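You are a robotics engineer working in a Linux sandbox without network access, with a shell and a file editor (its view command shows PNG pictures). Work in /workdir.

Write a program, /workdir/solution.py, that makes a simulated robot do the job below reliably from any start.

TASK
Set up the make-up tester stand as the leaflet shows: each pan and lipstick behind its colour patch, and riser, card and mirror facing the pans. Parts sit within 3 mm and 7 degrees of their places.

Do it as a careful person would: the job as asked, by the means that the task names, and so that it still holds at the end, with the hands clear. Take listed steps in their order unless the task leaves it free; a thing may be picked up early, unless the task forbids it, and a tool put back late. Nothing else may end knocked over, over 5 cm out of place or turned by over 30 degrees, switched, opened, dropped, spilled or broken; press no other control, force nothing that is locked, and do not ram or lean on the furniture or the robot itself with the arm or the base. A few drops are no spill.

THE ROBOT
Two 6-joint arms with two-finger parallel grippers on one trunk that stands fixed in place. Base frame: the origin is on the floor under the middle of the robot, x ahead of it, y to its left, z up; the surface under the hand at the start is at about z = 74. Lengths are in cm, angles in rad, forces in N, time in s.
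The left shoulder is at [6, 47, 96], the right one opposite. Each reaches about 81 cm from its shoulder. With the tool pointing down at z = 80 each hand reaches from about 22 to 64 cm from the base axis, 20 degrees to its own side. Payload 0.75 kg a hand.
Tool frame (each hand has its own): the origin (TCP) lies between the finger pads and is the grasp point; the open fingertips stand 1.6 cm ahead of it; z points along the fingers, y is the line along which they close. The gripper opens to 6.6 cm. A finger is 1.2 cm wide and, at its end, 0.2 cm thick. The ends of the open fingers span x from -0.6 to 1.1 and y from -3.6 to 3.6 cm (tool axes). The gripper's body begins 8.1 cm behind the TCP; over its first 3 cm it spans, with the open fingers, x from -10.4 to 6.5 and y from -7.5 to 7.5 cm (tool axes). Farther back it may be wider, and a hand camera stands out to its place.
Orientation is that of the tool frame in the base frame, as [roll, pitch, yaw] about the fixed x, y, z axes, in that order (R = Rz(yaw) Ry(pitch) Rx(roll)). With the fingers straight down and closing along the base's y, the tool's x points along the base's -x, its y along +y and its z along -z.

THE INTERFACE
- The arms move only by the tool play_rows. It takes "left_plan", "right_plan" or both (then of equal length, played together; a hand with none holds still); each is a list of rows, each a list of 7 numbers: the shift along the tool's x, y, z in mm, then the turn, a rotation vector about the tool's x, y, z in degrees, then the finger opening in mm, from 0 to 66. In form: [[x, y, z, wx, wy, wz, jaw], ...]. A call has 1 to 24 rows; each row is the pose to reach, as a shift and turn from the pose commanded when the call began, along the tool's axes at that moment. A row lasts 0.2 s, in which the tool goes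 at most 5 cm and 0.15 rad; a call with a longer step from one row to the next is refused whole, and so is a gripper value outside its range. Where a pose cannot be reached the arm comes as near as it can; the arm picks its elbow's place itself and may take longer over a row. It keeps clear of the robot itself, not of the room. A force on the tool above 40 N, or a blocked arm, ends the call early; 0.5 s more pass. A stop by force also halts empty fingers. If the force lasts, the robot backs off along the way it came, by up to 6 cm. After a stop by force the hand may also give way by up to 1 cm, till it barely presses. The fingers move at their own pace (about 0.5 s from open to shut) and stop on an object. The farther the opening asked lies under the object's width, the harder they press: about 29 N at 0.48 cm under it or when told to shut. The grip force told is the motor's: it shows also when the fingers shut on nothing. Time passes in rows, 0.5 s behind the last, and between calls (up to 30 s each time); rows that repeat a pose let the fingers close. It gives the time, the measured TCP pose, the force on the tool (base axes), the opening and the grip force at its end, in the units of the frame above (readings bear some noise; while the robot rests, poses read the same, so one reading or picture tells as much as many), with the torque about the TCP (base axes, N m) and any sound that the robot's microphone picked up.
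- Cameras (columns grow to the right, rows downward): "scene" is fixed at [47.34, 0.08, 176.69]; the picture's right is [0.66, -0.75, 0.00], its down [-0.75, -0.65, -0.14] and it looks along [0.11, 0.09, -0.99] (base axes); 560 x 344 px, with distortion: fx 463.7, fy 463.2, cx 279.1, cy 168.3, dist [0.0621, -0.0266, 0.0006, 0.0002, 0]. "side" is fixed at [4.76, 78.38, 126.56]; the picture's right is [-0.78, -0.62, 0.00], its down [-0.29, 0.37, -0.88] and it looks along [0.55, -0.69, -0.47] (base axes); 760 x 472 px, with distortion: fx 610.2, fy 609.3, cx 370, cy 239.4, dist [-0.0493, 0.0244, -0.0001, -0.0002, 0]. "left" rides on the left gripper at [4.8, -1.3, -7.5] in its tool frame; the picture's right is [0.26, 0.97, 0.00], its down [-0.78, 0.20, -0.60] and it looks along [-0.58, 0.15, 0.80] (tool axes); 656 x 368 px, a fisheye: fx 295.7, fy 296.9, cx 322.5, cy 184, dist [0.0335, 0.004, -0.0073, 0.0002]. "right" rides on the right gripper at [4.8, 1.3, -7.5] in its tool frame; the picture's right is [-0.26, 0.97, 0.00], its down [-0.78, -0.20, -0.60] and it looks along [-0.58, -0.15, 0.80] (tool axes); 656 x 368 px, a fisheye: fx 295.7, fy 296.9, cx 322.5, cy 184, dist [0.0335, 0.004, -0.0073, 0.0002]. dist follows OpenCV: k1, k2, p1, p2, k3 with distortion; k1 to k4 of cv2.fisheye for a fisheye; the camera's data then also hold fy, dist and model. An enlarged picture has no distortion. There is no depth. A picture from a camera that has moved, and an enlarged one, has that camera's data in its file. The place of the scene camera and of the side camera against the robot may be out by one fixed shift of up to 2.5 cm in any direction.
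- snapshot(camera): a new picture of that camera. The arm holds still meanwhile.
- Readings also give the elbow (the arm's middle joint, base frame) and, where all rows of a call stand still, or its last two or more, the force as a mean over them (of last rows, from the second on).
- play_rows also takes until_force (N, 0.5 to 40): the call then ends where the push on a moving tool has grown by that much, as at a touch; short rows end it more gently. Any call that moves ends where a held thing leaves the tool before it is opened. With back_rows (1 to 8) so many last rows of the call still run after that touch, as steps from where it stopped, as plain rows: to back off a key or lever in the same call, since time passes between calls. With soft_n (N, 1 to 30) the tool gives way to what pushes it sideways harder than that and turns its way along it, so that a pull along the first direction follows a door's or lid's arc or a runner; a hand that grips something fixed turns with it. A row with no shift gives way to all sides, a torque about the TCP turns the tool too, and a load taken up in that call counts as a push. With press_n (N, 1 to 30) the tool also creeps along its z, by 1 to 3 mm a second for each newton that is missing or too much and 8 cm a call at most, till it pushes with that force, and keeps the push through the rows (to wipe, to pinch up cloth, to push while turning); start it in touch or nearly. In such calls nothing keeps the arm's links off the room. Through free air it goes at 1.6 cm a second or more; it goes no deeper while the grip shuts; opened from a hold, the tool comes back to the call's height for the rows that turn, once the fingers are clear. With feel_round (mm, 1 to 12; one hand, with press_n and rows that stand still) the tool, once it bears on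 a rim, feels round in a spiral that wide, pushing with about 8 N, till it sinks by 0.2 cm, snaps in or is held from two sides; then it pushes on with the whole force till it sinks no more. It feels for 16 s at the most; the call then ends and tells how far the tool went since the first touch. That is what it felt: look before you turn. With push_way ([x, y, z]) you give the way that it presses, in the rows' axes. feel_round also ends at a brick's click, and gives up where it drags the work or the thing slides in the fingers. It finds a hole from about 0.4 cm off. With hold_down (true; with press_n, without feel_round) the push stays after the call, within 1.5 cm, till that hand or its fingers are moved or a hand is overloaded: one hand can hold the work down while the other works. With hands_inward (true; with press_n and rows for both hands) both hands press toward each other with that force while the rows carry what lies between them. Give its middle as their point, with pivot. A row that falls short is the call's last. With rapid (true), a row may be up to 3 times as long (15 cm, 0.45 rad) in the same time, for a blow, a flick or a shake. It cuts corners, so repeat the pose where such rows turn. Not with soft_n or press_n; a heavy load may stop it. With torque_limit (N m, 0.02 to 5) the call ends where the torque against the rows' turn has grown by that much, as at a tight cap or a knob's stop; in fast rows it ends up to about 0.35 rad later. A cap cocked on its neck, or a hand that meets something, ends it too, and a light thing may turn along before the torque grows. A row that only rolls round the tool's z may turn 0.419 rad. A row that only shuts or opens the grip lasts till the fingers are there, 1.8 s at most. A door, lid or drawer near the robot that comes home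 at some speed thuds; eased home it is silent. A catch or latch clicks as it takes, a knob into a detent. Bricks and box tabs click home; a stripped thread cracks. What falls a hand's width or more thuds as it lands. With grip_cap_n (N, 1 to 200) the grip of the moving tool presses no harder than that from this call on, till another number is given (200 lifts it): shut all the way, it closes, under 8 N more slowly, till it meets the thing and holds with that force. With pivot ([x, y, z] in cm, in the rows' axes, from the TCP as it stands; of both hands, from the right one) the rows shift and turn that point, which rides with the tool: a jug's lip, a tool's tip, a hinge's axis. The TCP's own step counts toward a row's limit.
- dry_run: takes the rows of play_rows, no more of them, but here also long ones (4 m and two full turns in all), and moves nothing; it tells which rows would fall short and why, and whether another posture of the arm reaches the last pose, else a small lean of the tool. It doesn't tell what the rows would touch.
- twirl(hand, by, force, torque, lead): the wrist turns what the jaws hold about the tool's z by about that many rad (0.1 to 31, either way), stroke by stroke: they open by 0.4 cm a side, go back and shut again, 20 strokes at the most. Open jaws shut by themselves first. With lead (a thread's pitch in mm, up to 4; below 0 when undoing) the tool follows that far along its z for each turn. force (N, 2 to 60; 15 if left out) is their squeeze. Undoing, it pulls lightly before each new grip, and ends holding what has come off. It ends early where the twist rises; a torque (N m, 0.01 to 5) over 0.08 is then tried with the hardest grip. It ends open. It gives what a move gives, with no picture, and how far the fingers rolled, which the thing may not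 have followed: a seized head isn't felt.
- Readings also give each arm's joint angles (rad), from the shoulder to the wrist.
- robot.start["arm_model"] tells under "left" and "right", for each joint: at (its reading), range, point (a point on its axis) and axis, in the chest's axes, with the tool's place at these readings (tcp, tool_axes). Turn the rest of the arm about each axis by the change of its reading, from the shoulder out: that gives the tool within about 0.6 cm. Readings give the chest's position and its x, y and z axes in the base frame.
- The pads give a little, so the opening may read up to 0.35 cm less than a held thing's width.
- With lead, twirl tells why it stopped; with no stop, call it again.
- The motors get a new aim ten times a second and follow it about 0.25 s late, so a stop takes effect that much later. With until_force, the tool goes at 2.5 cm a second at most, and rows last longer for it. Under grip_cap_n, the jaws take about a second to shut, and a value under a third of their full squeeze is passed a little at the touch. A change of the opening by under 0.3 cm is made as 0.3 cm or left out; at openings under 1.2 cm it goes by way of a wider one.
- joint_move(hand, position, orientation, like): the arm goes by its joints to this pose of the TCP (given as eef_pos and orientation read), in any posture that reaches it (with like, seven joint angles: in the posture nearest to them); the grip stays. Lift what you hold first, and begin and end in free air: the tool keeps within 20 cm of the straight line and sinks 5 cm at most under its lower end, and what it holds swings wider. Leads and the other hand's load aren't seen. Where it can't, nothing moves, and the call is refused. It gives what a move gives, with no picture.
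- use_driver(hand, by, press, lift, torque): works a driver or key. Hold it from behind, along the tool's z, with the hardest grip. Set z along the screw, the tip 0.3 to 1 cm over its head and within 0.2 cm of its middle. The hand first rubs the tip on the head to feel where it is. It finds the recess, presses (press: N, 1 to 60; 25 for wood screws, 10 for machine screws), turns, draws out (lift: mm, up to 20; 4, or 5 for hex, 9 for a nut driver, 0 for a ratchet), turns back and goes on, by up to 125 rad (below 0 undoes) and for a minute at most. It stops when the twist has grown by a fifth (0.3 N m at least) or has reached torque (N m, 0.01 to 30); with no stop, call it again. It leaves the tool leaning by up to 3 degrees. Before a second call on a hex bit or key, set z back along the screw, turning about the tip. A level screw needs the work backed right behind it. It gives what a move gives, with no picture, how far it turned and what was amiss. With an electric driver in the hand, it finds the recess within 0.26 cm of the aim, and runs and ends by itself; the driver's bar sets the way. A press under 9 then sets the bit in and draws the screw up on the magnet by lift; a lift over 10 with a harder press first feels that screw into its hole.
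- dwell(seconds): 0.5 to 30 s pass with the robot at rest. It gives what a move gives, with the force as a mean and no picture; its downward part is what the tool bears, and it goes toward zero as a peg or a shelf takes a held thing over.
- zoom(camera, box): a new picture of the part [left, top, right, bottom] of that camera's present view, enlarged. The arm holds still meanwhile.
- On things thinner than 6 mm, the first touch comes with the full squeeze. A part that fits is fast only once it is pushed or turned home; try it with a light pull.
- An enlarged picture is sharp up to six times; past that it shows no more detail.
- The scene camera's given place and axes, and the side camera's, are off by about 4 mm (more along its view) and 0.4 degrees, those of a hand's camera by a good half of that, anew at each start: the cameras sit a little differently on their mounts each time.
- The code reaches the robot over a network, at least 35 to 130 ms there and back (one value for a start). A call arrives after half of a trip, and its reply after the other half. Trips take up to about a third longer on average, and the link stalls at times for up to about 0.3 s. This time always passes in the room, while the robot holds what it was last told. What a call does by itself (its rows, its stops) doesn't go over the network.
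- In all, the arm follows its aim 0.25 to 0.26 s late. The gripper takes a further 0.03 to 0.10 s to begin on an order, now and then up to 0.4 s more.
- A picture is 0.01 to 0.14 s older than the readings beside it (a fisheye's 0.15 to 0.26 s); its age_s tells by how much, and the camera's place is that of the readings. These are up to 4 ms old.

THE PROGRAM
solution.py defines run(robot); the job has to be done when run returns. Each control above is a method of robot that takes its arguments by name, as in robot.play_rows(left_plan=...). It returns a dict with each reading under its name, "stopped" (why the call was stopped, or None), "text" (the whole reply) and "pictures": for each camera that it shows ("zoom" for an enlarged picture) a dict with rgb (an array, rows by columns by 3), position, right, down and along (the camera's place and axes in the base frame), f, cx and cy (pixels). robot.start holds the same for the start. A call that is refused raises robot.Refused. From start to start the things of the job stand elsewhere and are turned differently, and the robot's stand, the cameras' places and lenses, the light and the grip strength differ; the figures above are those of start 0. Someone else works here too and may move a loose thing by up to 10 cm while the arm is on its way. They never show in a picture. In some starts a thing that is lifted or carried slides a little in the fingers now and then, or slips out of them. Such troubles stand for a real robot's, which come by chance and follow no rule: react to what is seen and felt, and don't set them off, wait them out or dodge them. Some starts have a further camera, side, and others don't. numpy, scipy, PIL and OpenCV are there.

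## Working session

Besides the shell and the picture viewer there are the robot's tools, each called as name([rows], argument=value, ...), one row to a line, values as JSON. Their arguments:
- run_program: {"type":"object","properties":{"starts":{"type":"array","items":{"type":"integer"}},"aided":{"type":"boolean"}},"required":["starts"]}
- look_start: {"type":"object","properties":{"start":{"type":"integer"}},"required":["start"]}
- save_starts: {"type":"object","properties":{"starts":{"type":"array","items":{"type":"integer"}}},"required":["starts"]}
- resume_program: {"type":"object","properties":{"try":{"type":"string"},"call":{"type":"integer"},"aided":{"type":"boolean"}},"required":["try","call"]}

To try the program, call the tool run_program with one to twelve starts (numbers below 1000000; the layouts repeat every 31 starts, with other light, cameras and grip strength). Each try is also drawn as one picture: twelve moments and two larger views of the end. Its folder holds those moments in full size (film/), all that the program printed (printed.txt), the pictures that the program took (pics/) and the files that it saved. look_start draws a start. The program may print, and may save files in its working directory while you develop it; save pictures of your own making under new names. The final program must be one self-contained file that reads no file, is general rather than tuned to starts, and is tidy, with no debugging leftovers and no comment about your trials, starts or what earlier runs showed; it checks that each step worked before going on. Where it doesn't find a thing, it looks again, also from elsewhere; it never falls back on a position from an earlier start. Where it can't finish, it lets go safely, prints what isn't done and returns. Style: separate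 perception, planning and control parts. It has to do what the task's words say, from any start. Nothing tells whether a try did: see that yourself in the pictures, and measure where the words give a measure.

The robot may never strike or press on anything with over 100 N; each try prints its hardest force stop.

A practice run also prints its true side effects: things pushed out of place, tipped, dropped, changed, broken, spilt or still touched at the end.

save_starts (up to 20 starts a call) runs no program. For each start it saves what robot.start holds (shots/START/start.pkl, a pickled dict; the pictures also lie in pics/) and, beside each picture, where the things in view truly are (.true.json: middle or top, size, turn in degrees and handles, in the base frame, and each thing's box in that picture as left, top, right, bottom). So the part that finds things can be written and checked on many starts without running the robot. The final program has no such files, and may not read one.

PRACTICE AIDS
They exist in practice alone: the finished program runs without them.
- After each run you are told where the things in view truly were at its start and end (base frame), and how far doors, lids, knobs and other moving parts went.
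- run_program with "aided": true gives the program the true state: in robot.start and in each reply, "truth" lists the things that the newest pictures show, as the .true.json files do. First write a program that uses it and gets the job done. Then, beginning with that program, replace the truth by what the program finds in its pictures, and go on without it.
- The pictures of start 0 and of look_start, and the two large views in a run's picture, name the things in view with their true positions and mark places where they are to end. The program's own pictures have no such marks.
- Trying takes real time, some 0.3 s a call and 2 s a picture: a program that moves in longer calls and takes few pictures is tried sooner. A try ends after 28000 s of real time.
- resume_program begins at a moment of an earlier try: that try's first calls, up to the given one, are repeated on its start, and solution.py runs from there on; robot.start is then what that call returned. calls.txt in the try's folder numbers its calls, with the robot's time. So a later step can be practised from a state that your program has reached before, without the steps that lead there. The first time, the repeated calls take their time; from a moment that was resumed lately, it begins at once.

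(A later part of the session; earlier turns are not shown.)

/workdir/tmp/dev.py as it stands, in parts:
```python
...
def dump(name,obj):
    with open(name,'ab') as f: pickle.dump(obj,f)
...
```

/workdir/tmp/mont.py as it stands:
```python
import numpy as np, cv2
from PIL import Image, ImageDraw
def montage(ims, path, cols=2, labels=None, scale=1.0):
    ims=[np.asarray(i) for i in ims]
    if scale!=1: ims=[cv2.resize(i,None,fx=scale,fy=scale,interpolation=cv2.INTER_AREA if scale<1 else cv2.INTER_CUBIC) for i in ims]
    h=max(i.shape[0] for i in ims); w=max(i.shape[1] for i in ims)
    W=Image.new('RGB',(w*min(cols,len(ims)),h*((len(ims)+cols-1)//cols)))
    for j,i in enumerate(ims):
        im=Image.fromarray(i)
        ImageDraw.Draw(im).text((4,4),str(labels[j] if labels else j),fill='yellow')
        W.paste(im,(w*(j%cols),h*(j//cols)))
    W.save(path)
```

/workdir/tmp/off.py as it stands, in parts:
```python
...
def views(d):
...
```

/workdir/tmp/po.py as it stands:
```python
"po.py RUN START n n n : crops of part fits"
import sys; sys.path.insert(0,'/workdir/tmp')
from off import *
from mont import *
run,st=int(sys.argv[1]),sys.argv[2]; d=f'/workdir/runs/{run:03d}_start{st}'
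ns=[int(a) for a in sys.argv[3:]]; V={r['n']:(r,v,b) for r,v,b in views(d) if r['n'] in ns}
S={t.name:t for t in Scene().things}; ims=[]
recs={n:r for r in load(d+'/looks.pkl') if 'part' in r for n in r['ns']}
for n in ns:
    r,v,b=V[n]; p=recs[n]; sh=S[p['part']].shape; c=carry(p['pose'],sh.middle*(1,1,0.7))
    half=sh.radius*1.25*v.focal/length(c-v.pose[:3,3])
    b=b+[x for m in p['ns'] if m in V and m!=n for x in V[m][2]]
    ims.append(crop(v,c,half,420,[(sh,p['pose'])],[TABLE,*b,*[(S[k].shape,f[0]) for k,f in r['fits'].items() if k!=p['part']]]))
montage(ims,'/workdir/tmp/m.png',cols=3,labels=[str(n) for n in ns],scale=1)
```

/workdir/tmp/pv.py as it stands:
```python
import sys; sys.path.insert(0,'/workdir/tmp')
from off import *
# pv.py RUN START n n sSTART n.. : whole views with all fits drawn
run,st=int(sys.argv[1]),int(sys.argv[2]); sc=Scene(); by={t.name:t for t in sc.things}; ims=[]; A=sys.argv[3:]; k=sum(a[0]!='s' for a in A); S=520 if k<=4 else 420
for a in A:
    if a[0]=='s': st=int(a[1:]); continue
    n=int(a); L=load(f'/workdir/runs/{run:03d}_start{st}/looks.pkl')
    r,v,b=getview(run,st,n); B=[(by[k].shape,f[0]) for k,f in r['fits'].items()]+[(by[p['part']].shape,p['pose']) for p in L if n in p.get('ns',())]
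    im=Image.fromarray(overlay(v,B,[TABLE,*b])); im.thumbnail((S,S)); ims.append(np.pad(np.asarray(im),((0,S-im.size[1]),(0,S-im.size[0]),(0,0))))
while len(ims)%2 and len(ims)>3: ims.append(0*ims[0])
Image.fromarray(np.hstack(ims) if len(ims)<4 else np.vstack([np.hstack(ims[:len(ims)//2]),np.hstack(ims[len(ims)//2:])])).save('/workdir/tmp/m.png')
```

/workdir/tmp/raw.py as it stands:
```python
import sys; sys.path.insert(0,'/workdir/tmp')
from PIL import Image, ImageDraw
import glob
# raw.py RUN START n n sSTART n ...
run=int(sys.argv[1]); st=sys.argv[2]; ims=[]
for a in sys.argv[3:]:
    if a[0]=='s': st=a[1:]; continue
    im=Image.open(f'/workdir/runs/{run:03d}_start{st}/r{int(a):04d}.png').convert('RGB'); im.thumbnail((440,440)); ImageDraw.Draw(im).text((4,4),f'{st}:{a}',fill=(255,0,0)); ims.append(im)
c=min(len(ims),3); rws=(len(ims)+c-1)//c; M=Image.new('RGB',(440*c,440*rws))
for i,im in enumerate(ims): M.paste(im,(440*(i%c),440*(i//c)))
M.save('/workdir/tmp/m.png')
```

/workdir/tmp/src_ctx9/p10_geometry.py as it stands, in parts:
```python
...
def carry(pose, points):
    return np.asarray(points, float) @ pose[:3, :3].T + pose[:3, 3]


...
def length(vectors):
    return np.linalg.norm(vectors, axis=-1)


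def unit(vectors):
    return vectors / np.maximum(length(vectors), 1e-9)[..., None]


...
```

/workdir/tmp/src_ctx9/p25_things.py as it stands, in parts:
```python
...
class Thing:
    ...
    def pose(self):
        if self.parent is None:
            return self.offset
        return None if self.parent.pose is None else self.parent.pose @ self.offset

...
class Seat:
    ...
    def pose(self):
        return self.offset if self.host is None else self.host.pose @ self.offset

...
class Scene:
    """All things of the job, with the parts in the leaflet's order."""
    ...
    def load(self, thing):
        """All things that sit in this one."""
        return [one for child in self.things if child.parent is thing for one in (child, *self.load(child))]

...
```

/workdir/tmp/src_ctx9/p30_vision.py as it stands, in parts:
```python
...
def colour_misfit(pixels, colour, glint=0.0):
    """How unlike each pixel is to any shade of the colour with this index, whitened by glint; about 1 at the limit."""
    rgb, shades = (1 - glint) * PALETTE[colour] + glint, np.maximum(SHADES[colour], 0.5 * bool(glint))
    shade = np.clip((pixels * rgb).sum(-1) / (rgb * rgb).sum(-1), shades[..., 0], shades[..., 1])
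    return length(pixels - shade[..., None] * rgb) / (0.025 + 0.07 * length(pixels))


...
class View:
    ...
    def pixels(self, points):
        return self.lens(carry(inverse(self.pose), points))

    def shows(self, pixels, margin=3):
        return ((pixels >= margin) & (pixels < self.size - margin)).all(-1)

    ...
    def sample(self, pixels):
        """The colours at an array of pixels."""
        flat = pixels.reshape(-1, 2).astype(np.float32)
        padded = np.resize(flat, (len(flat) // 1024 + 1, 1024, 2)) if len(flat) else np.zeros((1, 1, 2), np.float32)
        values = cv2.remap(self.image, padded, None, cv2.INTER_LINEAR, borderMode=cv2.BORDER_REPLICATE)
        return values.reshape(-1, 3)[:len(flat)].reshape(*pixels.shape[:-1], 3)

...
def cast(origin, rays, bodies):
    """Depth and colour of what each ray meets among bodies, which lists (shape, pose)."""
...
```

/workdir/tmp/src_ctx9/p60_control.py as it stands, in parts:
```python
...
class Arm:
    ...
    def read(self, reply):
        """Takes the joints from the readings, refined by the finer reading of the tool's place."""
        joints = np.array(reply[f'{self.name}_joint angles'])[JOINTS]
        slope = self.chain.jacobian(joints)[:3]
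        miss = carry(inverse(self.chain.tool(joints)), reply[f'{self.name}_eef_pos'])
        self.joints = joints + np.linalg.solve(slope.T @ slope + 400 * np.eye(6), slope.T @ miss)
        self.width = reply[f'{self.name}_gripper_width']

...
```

```bash
cd /workdir && python3 tmp/raw.py 28 82 214 222 224 227 && cp tmp/m.png tmp/m1.png && python3 tmp/po.py 28 80 434 435 449 450 503 504
```

```text
(no output)
```

View /workdir/tmp/m1.png

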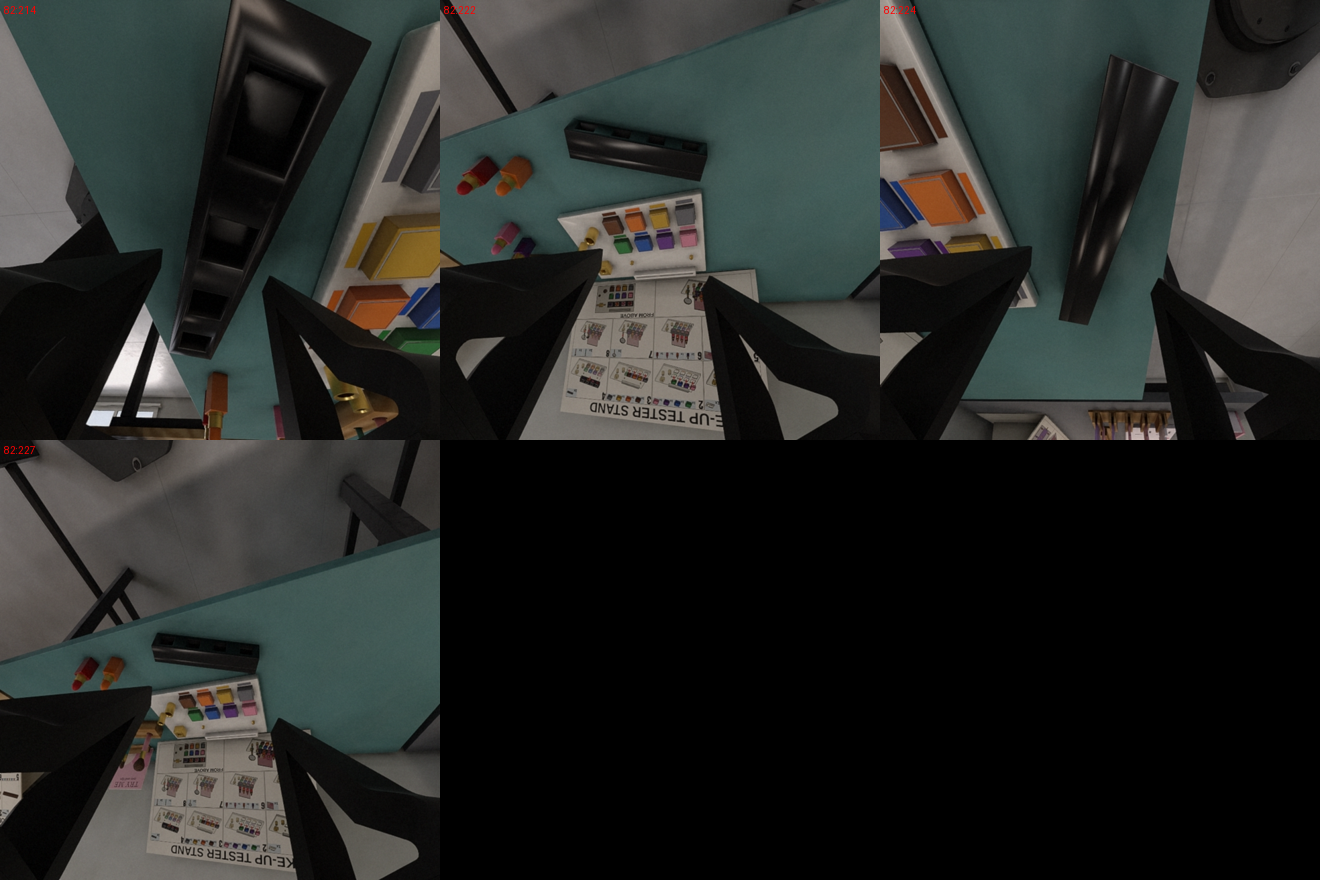

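View /workdir/tmp/m.png

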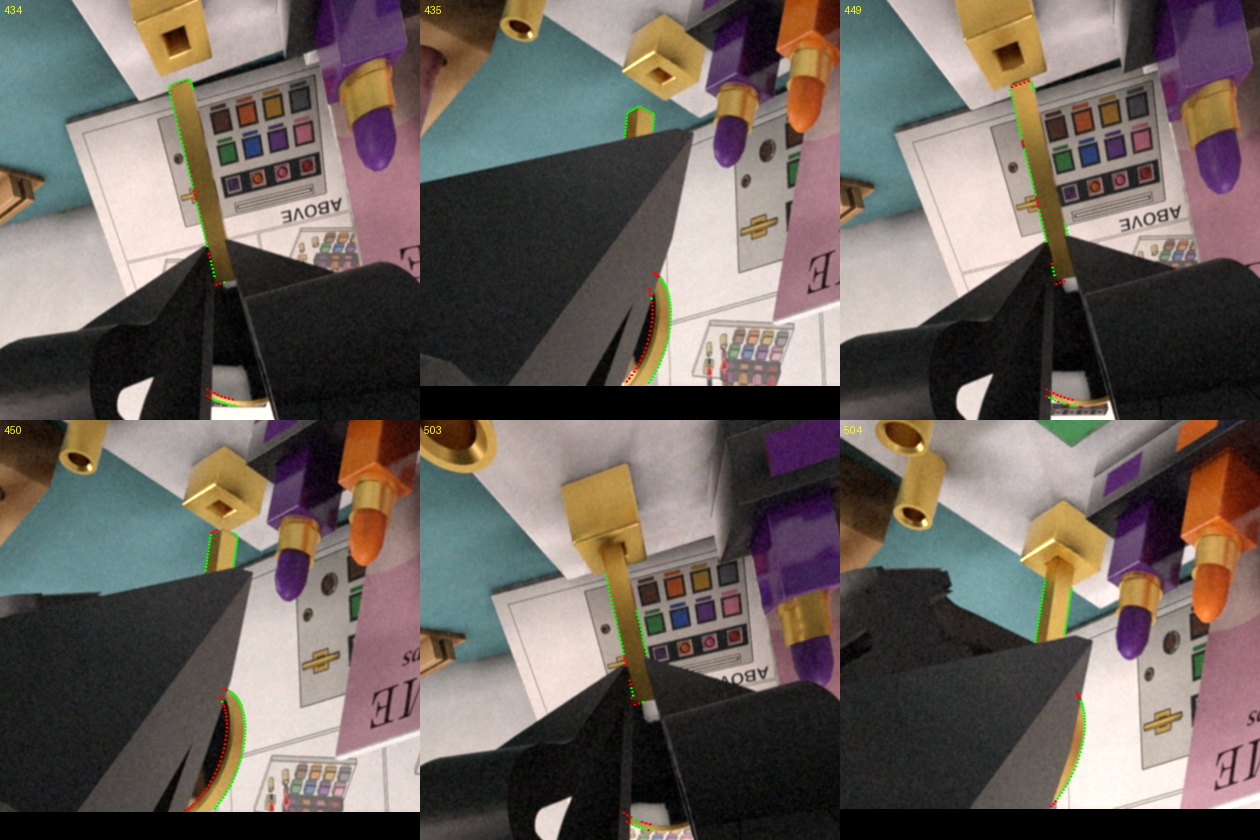

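```bash
cd /workdir && python3 tmp/pv.py 28 80 558 561; cat > tmp/lf.py <<'E'
import re,glob,sys
for f in sorted(glob.glob('/workdir/runs/%03d_*/log.txt'%int(sys.argv[1]))):
    L=open(f).read().splitlines(); cur=''; out=[]
    for i,l in enumerate(L):
        if l.startswith('=='): cur=l[3:].split(' call')[0]
        m=re.match(r'  part (\[.*?\]) ([\d.]+)/([\d.]+)/(\d+) \[(.*?)\] \[(.*?)\]',l)
        if m and not (i+1<len(L) and L[i+1].startswith('   left')):
            s,fl=float(m[2]),float(m[3]); d=[float(x) for x in m[5].split()]; r=[float(x) for x in m[6].split()]
            good=s>(min(.45,.68-.45*fl) if fl>.25 else .75)
            if not good: out.append(f"{cur.split()[-1][:4]}{m[1].split(',')[0][1:].rstrip(']')}:{s:.2f}/{fl:.2f} {max(map(abs,d)):.1f}cm {max(map(abs,r)):.0f}d")
    print(f.split('/')[-2],' | '.join(out))
E
python3 tmp/lf.py 28
```

```text
028_start68 lips369:0.39/0.51 0.1cm 1d
028_start74 lips387:0.34/0.55 0.2cm 0d | lips404:0.38/0.62 0.0cm 0d | mirr447:0.35/0.51 0.1cm 1d | mirr452:0.34/0.58 0.1cm 1d | mirr458:0.33/0.56 0.2cm 1d | mirr464:0.28/0.61 0.1cm 1d | mirr470:0.29/0.63 0.2cm 1d | brus509:0.28/0.54 0.1cm 1d | brus514:0.33/0.54 0.1cm 2d | brus519:0.31/0.58 0.1cm 1d
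028_start79 brus562:0.30/0.59 0.1cm 0d | brus567:0.31/0.65 0.1cm 0d | brus573:0.32/0.64 0.0cm 0d
028_start80 pan136:0.29/0.60 0.0cm 0d | pan142:0.26/0.61 0.0cm 0d | lips388:0.34/0.51 0.2cm 1d | lips393:0.30/0.61 0.2cm 1d | mirr434:0.37/0.42 0.3cm 7d | mirr439:0.37/0.48 0.3cm 7d | mirr449:0.36/0.45 0.1cm 6d | mirr454:0.38/0.50 0.0cm 6d | mirr460:0.37/0.47 0.2cm 6d | mirr465:0.38/0.53 0.2cm 6d | mirr470:0.40/0.47 0.1cm 5d | mirr475:0.41/0.51 0.1cm 5d | mirr480:0.38/0.46 0.1cm 5d | mirr484:0.40/0.43 0.1cm 4d | mirr489:0.40/0.52 0.1cm 5d | mirr494:0.39/0.47 0.1cm 4d | mirr499:0.38/0.56 0.1cm 4d | mirr503:0.39/0.54 0.1cm 4d | brus541:0.30/0.47 0.1cm 1d | brus546:0.32/0.57 0.1cm 2d
028_start81 
028_start82 
028_start83 mirr443:0.34/0.40 0.2cm 1d | mirr448:0.33/0.50 0.1cm 0d | mirr456:0.28/0.53 0.1cm 1d | brus497:0.39/0.50 0.1cm 0d | brus502:0.37/0.52 0.0cm 0d | brus506:0.33/0.54 0.1cm 0d
028_start85 
028_start86 
028_start88 
028_start89 
028_start90 lips376:0.28/0.63 0.2cm 1d | lips381:0.33/0.72 0.2cm 0d | lips387:0.30/0.70 0.2cm 3d
```

View /workdir/tmp/m.png

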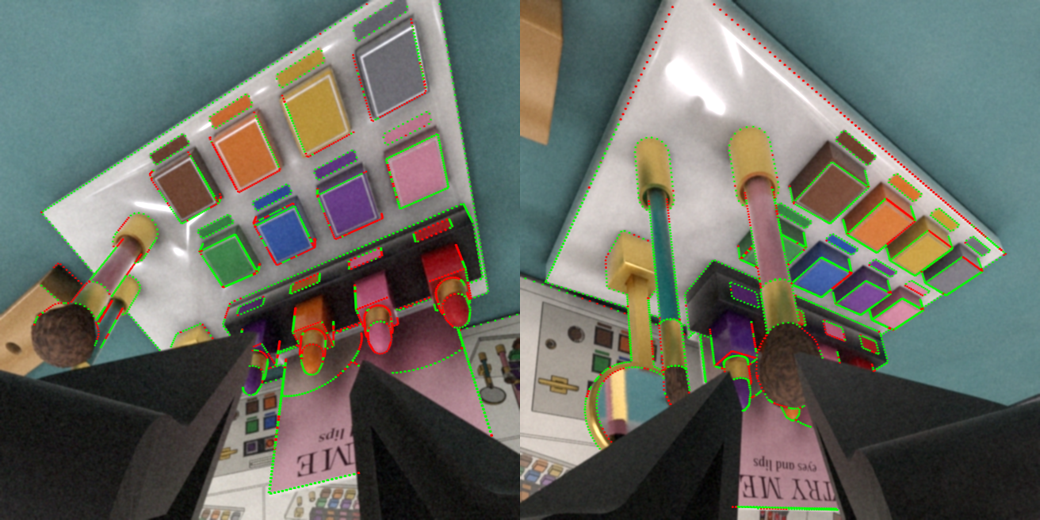

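```bash
cd /workdir && cat > tmp/col.py <<'E'
from off import *
import glob,multiprocessing as mp
S={t.name:t for t in Scene().things}
def one(d):
    out=[]
    for k,(r,v,b) in enumerate(views(d)):
        if k%3: continue
        B={n:(S[n].shape,f[0]) for n,f in r['fits'].items()}
        if 'base' not in r['fits'] or r['fits']['base'][2]<.5: continue
        for n,f in r['fits'].items():
            if n in('base','leaflet') or f[1]<60 or (f[2]<.45 and length(f[0][:2,3]-B['base'][1][:2,3])>13): continue
            sh=S[n].shape; P=carry(f[0],sh.fillers); eye=v.pose[:3,3]; rays=unit(P-eye); dep,col=cast(eye,rays,[B[n]])
            oth=[x for m,x in B.items() if m!=n]+b+([(S[r['load'][0]].shape,r['load'][1])] if r['load'] else [])
            ok=v.shows(v.pixels(P))&(cast(eye,rays,oth)[0]>dep)
            px=v.sample(v.pixels(P[ok]))
            out+=[(n,c,*p) for c,p in zip(col[ok],px)]
    return d,out
if __name__=='__main__':
    R=mp.Pool(2).map(one,sorted(glob.glob('/workdir/runs/028_*'))); pickle.dump(R,open('/workdir/tmp/col.pkl','wb'))
E
cd tmp && time python3 col.py && cat > col2.py <<'E'
from off import *
R=pickle.load(open('/workdir/tmp/col.pkl','rb')); names=list(COLOURS)
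G={}
for d,out in R:
    for n,c,*p in out: G.setdefault((n.split()[-1],names[c]),[]).append(p)
for (n,c),p in sorted(G.items()):
    p=np.array(p); 
    if len(p)<300: continue
    rgb=PALETTE[COLOUR_INDEX[c]].astype(float); A=np.column_stack([rgb,np.ones(3)]); x=np.linalg.lstsq(A,p.T,rcond=None)[0].T
    res=p-x@A.T; nrm=unit(np.cross(rgb,np.ones(3))); e=(res@nrm)/(0.025+0.07*length(p)); w=x[:,1]/np.maximum(x.sum(1),.02)
    m=colour_misfit(p,COLOUR_INDEX[c])
    print(f'{n:9s}{c:7s}{len(p):6d} ok {np.mean(m<1.3):.2f} white',np.percentile(w,(5,15,50,85)).round(2),'off-hue',np.percentile(e,(10,50,90)).round(1),'med',np.median(p/p.max(1,keepdims=True),0).round(2),(rgb/rgb.max()).round(2))
E
python3 col2.py
```

```text
brush    brass    5667 ok 0.96 white [-0.21 -0.14 -0.05  0.05] off-hue [-0.5  0.1  0.5] med [1.   0.85 0.38] [1.   0.87 0.41]
brush    hair    10815 ok 0.98 white [-0.17 -0.14 -0.1  -0.04] off-hue [-0.1  0.1  0.2] med [1.   0.71 0.55] [1.   0.79 0.64]
brush    petrol   5499 ok 0.69 white [-0.12 -0.07  0.1   0.73] off-hue [0.1 0.3 0.8] med [0.49 1.   0.96] [0.38 0.96 1.  ]
brush    pink     8225 ok 0.84 white [-0.6  -0.41 -0.18  0.01] off-hue [-1.2 -0.5 -0.3] med [1.   0.64 0.69] [1.   0.68 0.8 ]
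card     blush    3943 ok 0.72 white [-0.48 -0.4  -0.25  0.11] off-hue [-0.6 -0.3 -0.1] med [1.   0.54 0.67] [1.   0.64 0.78]
card     card     8145 ok 0.91 white [-0.53 -0.4  -0.16  0.12] off-hue [-0.5 -0.3 -0. ] med [1.   0.72 0.8 ] [1.   0.76 0.86]
card     cream    2989 ok 0.79 white [-1.56 -1.24 -0.79 -0.16] off-hue [-0.   0.1  0.2] med [1.   0.81 0.78] [1.   0.91 0.88]
foot     wood    10908 ok 0.93 white [-0.27 -0.19 -0.06  0.09] off-hue [-0.1  0.1  0.3] med [1.   0.73 0.46] [1.   0.76 0.49]
holder   wood    17512 ok 0.94 white [-0.22 -0.16 -0.04  0.1 ] off-hue [-0.1  0.   0.2] med [1.   0.75 0.47] [1.   0.76 0.49]
lipstick brass   17527 ok 0.79 white [-0.31 -0.22 -0.11 -0.  ] off-hue [-0.2  0.5  1.4] med [1.   0.77 0.34] [1.   0.87 0.41]
lipstick orange  16499 ok 0.59 white [-0.33 -0.26 -0.14 -0.02] off-hue [0.2 0.5 0.8] med [1.   0.45 0.17] [1.   0.57 0.26]
lipstick purple  21463 ok 0.88 white [-0.31 -0.19 -0.06  0.2 ] off-hue [-0.7 -0.3  0.5] med [0.77 0.42 1.  ] [0.74 0.47 1.  ]
lipstick red     15268 ok 0.77 white [-0.18 -0.12 -0.04  0.1 ] off-hue [-0.2 -0.   0.1] med [1.   0.24 0.26] [1.   0.27 0.3 ]
lipstick rose    15451 ok 0.83 white [-0.46 -0.32 -0.17 -0.04] off-hue [-0.8 -0.4 -0.1] med [1.   0.47 0.64] [1.   0.54 0.74]
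mirror   brass    3732 ok 0.83 white [-0.38 -0.24 -0.08  0.06] off-hue [-0.3  0.3  0.9] med [1.   0.8  0.36] [1.   0.87 0.41]
mirror   glass    3451 ok 0.54 white [-0.17 -0.14  0.08  2.41] off-hue [-0.1 -0.   0.8] med [0.7  0.97 1.  ] [0.67 0.98 1.  ]
pan      blue    44750 ok 0.89 white [-0.13 -0.09 -0.02  0.14] off-hue [-0.4 -0.2 -0.1] med [0.33 0.52 1.  ] [0.34 0.56 1.  ]
pan      brown   34414 ok 0.90 white [-0.11 -0.08 -0.01  0.17] off-hue [0.  0.2 0.4] med [1.   0.65 0.47] [1.   0.68 0.48]
pan      gold    31028 ok 0.87 white [-0.25 -0.18 -0.06  0.08] off-hue [-0.   0.2  0.7] med [1.   0.77 0.29] [1.   0.82 0.33]
pan      green   45714 ok 0.88 white [-0.07 -0.04  0.02  0.22] off-hue [-0.   0.2  0.4] med [0.5  1.   0.57] [0.48 1.   0.57]
pan      grey    16563 ok 0.96 white [-0.52 -0.17  0.28  8.22] off-hue [-0.2 -0.1  0. ] med [0.96 0.94 1.  ] [0.92 0.96 1.  ]
pan      orange  38635 ok 0.86 white [-0.2  -0.14 -0.04  0.09] off-hue [0.1 0.4 0.6] med [1.   0.52 0.24] [1.   0.57 0.26]
pan      pink    32109 ok 0.96 white [-0.61 -0.51 -0.27 -0.07] off-hue [-0.4 -0.2 -0. ] med [1.   0.6  0.72] [1.   0.68 0.8 ]
pan      purple  39720 ok 0.93 white [-0.19 -0.11 -0.03  0.14] off-hue [-0.4 -0.1  0.2] med [0.75 0.44 1.  ] [0.74 0.47 1.  ]
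riser    black   28765 ok 0.85 white [-0.2   0.03 13.43 47.31] off-hue [-0.3 -0.   0.2] med [1.   0.91 0.93] [0.95 1.   1.  ]
riser    orange    620 ok 0.50 white [-0.25 -0.23 -0.17 -0.06] off-hue [0.3 0.6 0.7] med [1.   0.44 0.16] [1.   0.57 0.26]
riser    purple    742 ok 0.94 white [-0.22 -0.19 -0.13  0.06] off-hue [-0.6 -0.4 -0.1] med [0.77 0.35 1.  ] [0.74 0.47 1.  ]
riser    rose      923 ok 0.91 white [-0.34 -0.29 -0.21 -0.11] off-hue [-0.4 -0.3 -0.1] med [1.   0.45 0.64] [1.   0.54 0.74]
real	0m39.058s
user	1m7.703s
sys	0m2.096s
```

```bash
cd /workdir/tmp && cat > col3.py <<'E'
from off import *
import glob,multiprocessing as mp
def one(d):
    out={'left':[],'right':[]}
    for k,(r,v,b) in enumerate(views(d)):
        if k%4 or 'base' not in r['fits'] or r['fits']['base'][2]<.5: continue
        P=carry(r['fits']['base'][0],[(x,y,1.6) for x in np.linspace(4.5,11.5,8) for y in (-7.6,-7,0.5,1.2,6,7)]); u=v.pixels(P); px=v.sample(u[v.shows(u)])
        px=px[px.min(1)>0.55] if len(px) else px
        if len(px)>10:
            w=np.median(px,0); im=v.image.reshape(-1,3)[::50]; tb=(colour_misfit(im,0)<1).mean(); out[r['arm']].append((w[0]/w[1],w[2]/w[1],w[1],tb))
    return d[-7:]+' '+' | '.join(f"{a[0]} n{len(o)} r/g {np.percentile(np.array(o)[:,0],(10,50,90)).round(2)} b/g {np.median(np.array(o)[:,1]):.2f} g {np.median(np.array(o)[:,2]):.2f}" for a,o in out.items() if o)
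if __name__=='__main__': print('\n'.join(mp.Pool(2).map(one,sorted(glob.glob('/workdir/runs/028_*')))))
E
python3 col3.py
```

```text
start68 l n22 r/g [0.99 1.02 1.07] b/g 1.00 g 0.94 | r n12 r/g [0.98 1.01 1.04] b/g 1.00 g 0.96
start74 l n22 r/g [1.01 1.05 1.08] b/g 0.99 g 0.96 | r n14 r/g [1.02 1.06 1.07] b/g 1.00 g 0.99
start79 l n17 r/g [0.96 1.02 1.04] b/g 0.99 g 0.86 | r n21 r/g [0.99 1.01 1.02] b/g 1.00 g 0.98
start80 l n33 r/g [1.02 1.05 1.07] b/g 0.99 g 0.92 | r n8 r/g [1.03 1.07 1.14] b/g 0.98 g 0.91
start81 l n34 r/g [1.02 1.07 1.1 ] b/g 0.99 g 0.97 | r n5 r/g [1.02 1.06 1.08] b/g 1.00 g 0.92
start82 l n23 r/g [0.97 0.98 1.04] b/g 1.00 g 0.91 | r n8 r/g [0.97 0.99 1.01] b/g 1.00 g 0.93
start83 l n18 r/g [0.97 1.   1.03] b/g 1.00 g 1.03 | r n14 r/g [1.   1.01 1.03] b/g 1.00 g 0.86
start85 l n12 r/g [0.98 1.01 1.05] b/g 1.00 g 0.92 | r n25 r/g [0.98 1.01 1.03] b/g 1.01 g 0.97
start86 l n19 r/g [0.98 0.99 1.02] b/g 0.99 g 0.99 | r n15 r/g [1.   1.01 1.02] b/g 1.00 g 0.98
start88 l n14 r/g [1.01 1.03 1.07] b/g 0.98 g 0.94 | r n12 r/g [1.02 1.03 1.04] b/g 0.99 g 0.88
start89 l n26 r/g [1.01 1.05 1.09] b/g 1.00 g 1.01 | r n7 r/g [1.03 1.04 1.04] b/g 0.99 g 0.90
start90 l n31 r/g [1.02 1.06 1.09] b/g 1.00 g 0.99 | r n6 r/g [1.04 1.05 1.07] b/g 1.00 g 0.99
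```

```bash
cd /workdir && wc -l src/*.py && df -h . | tail -1
```

```text
    42 src/p00_head.py
   221 src/p10_geometry.py
   114 src/p20_parts.py
   255 src/p25_things.py
   316 src/p30_vision.py
   146 src/p35_survey.py
   146 src/p38_look.py
    69 src/p40_kinematics.py
    85 src/p45_calibration.py
   314 src/p50_planning.py
   144 src/p60_control.py
   401 src/p70_job.py
  2253 total
/dev/vda        252G   15G   67G  19% /
```

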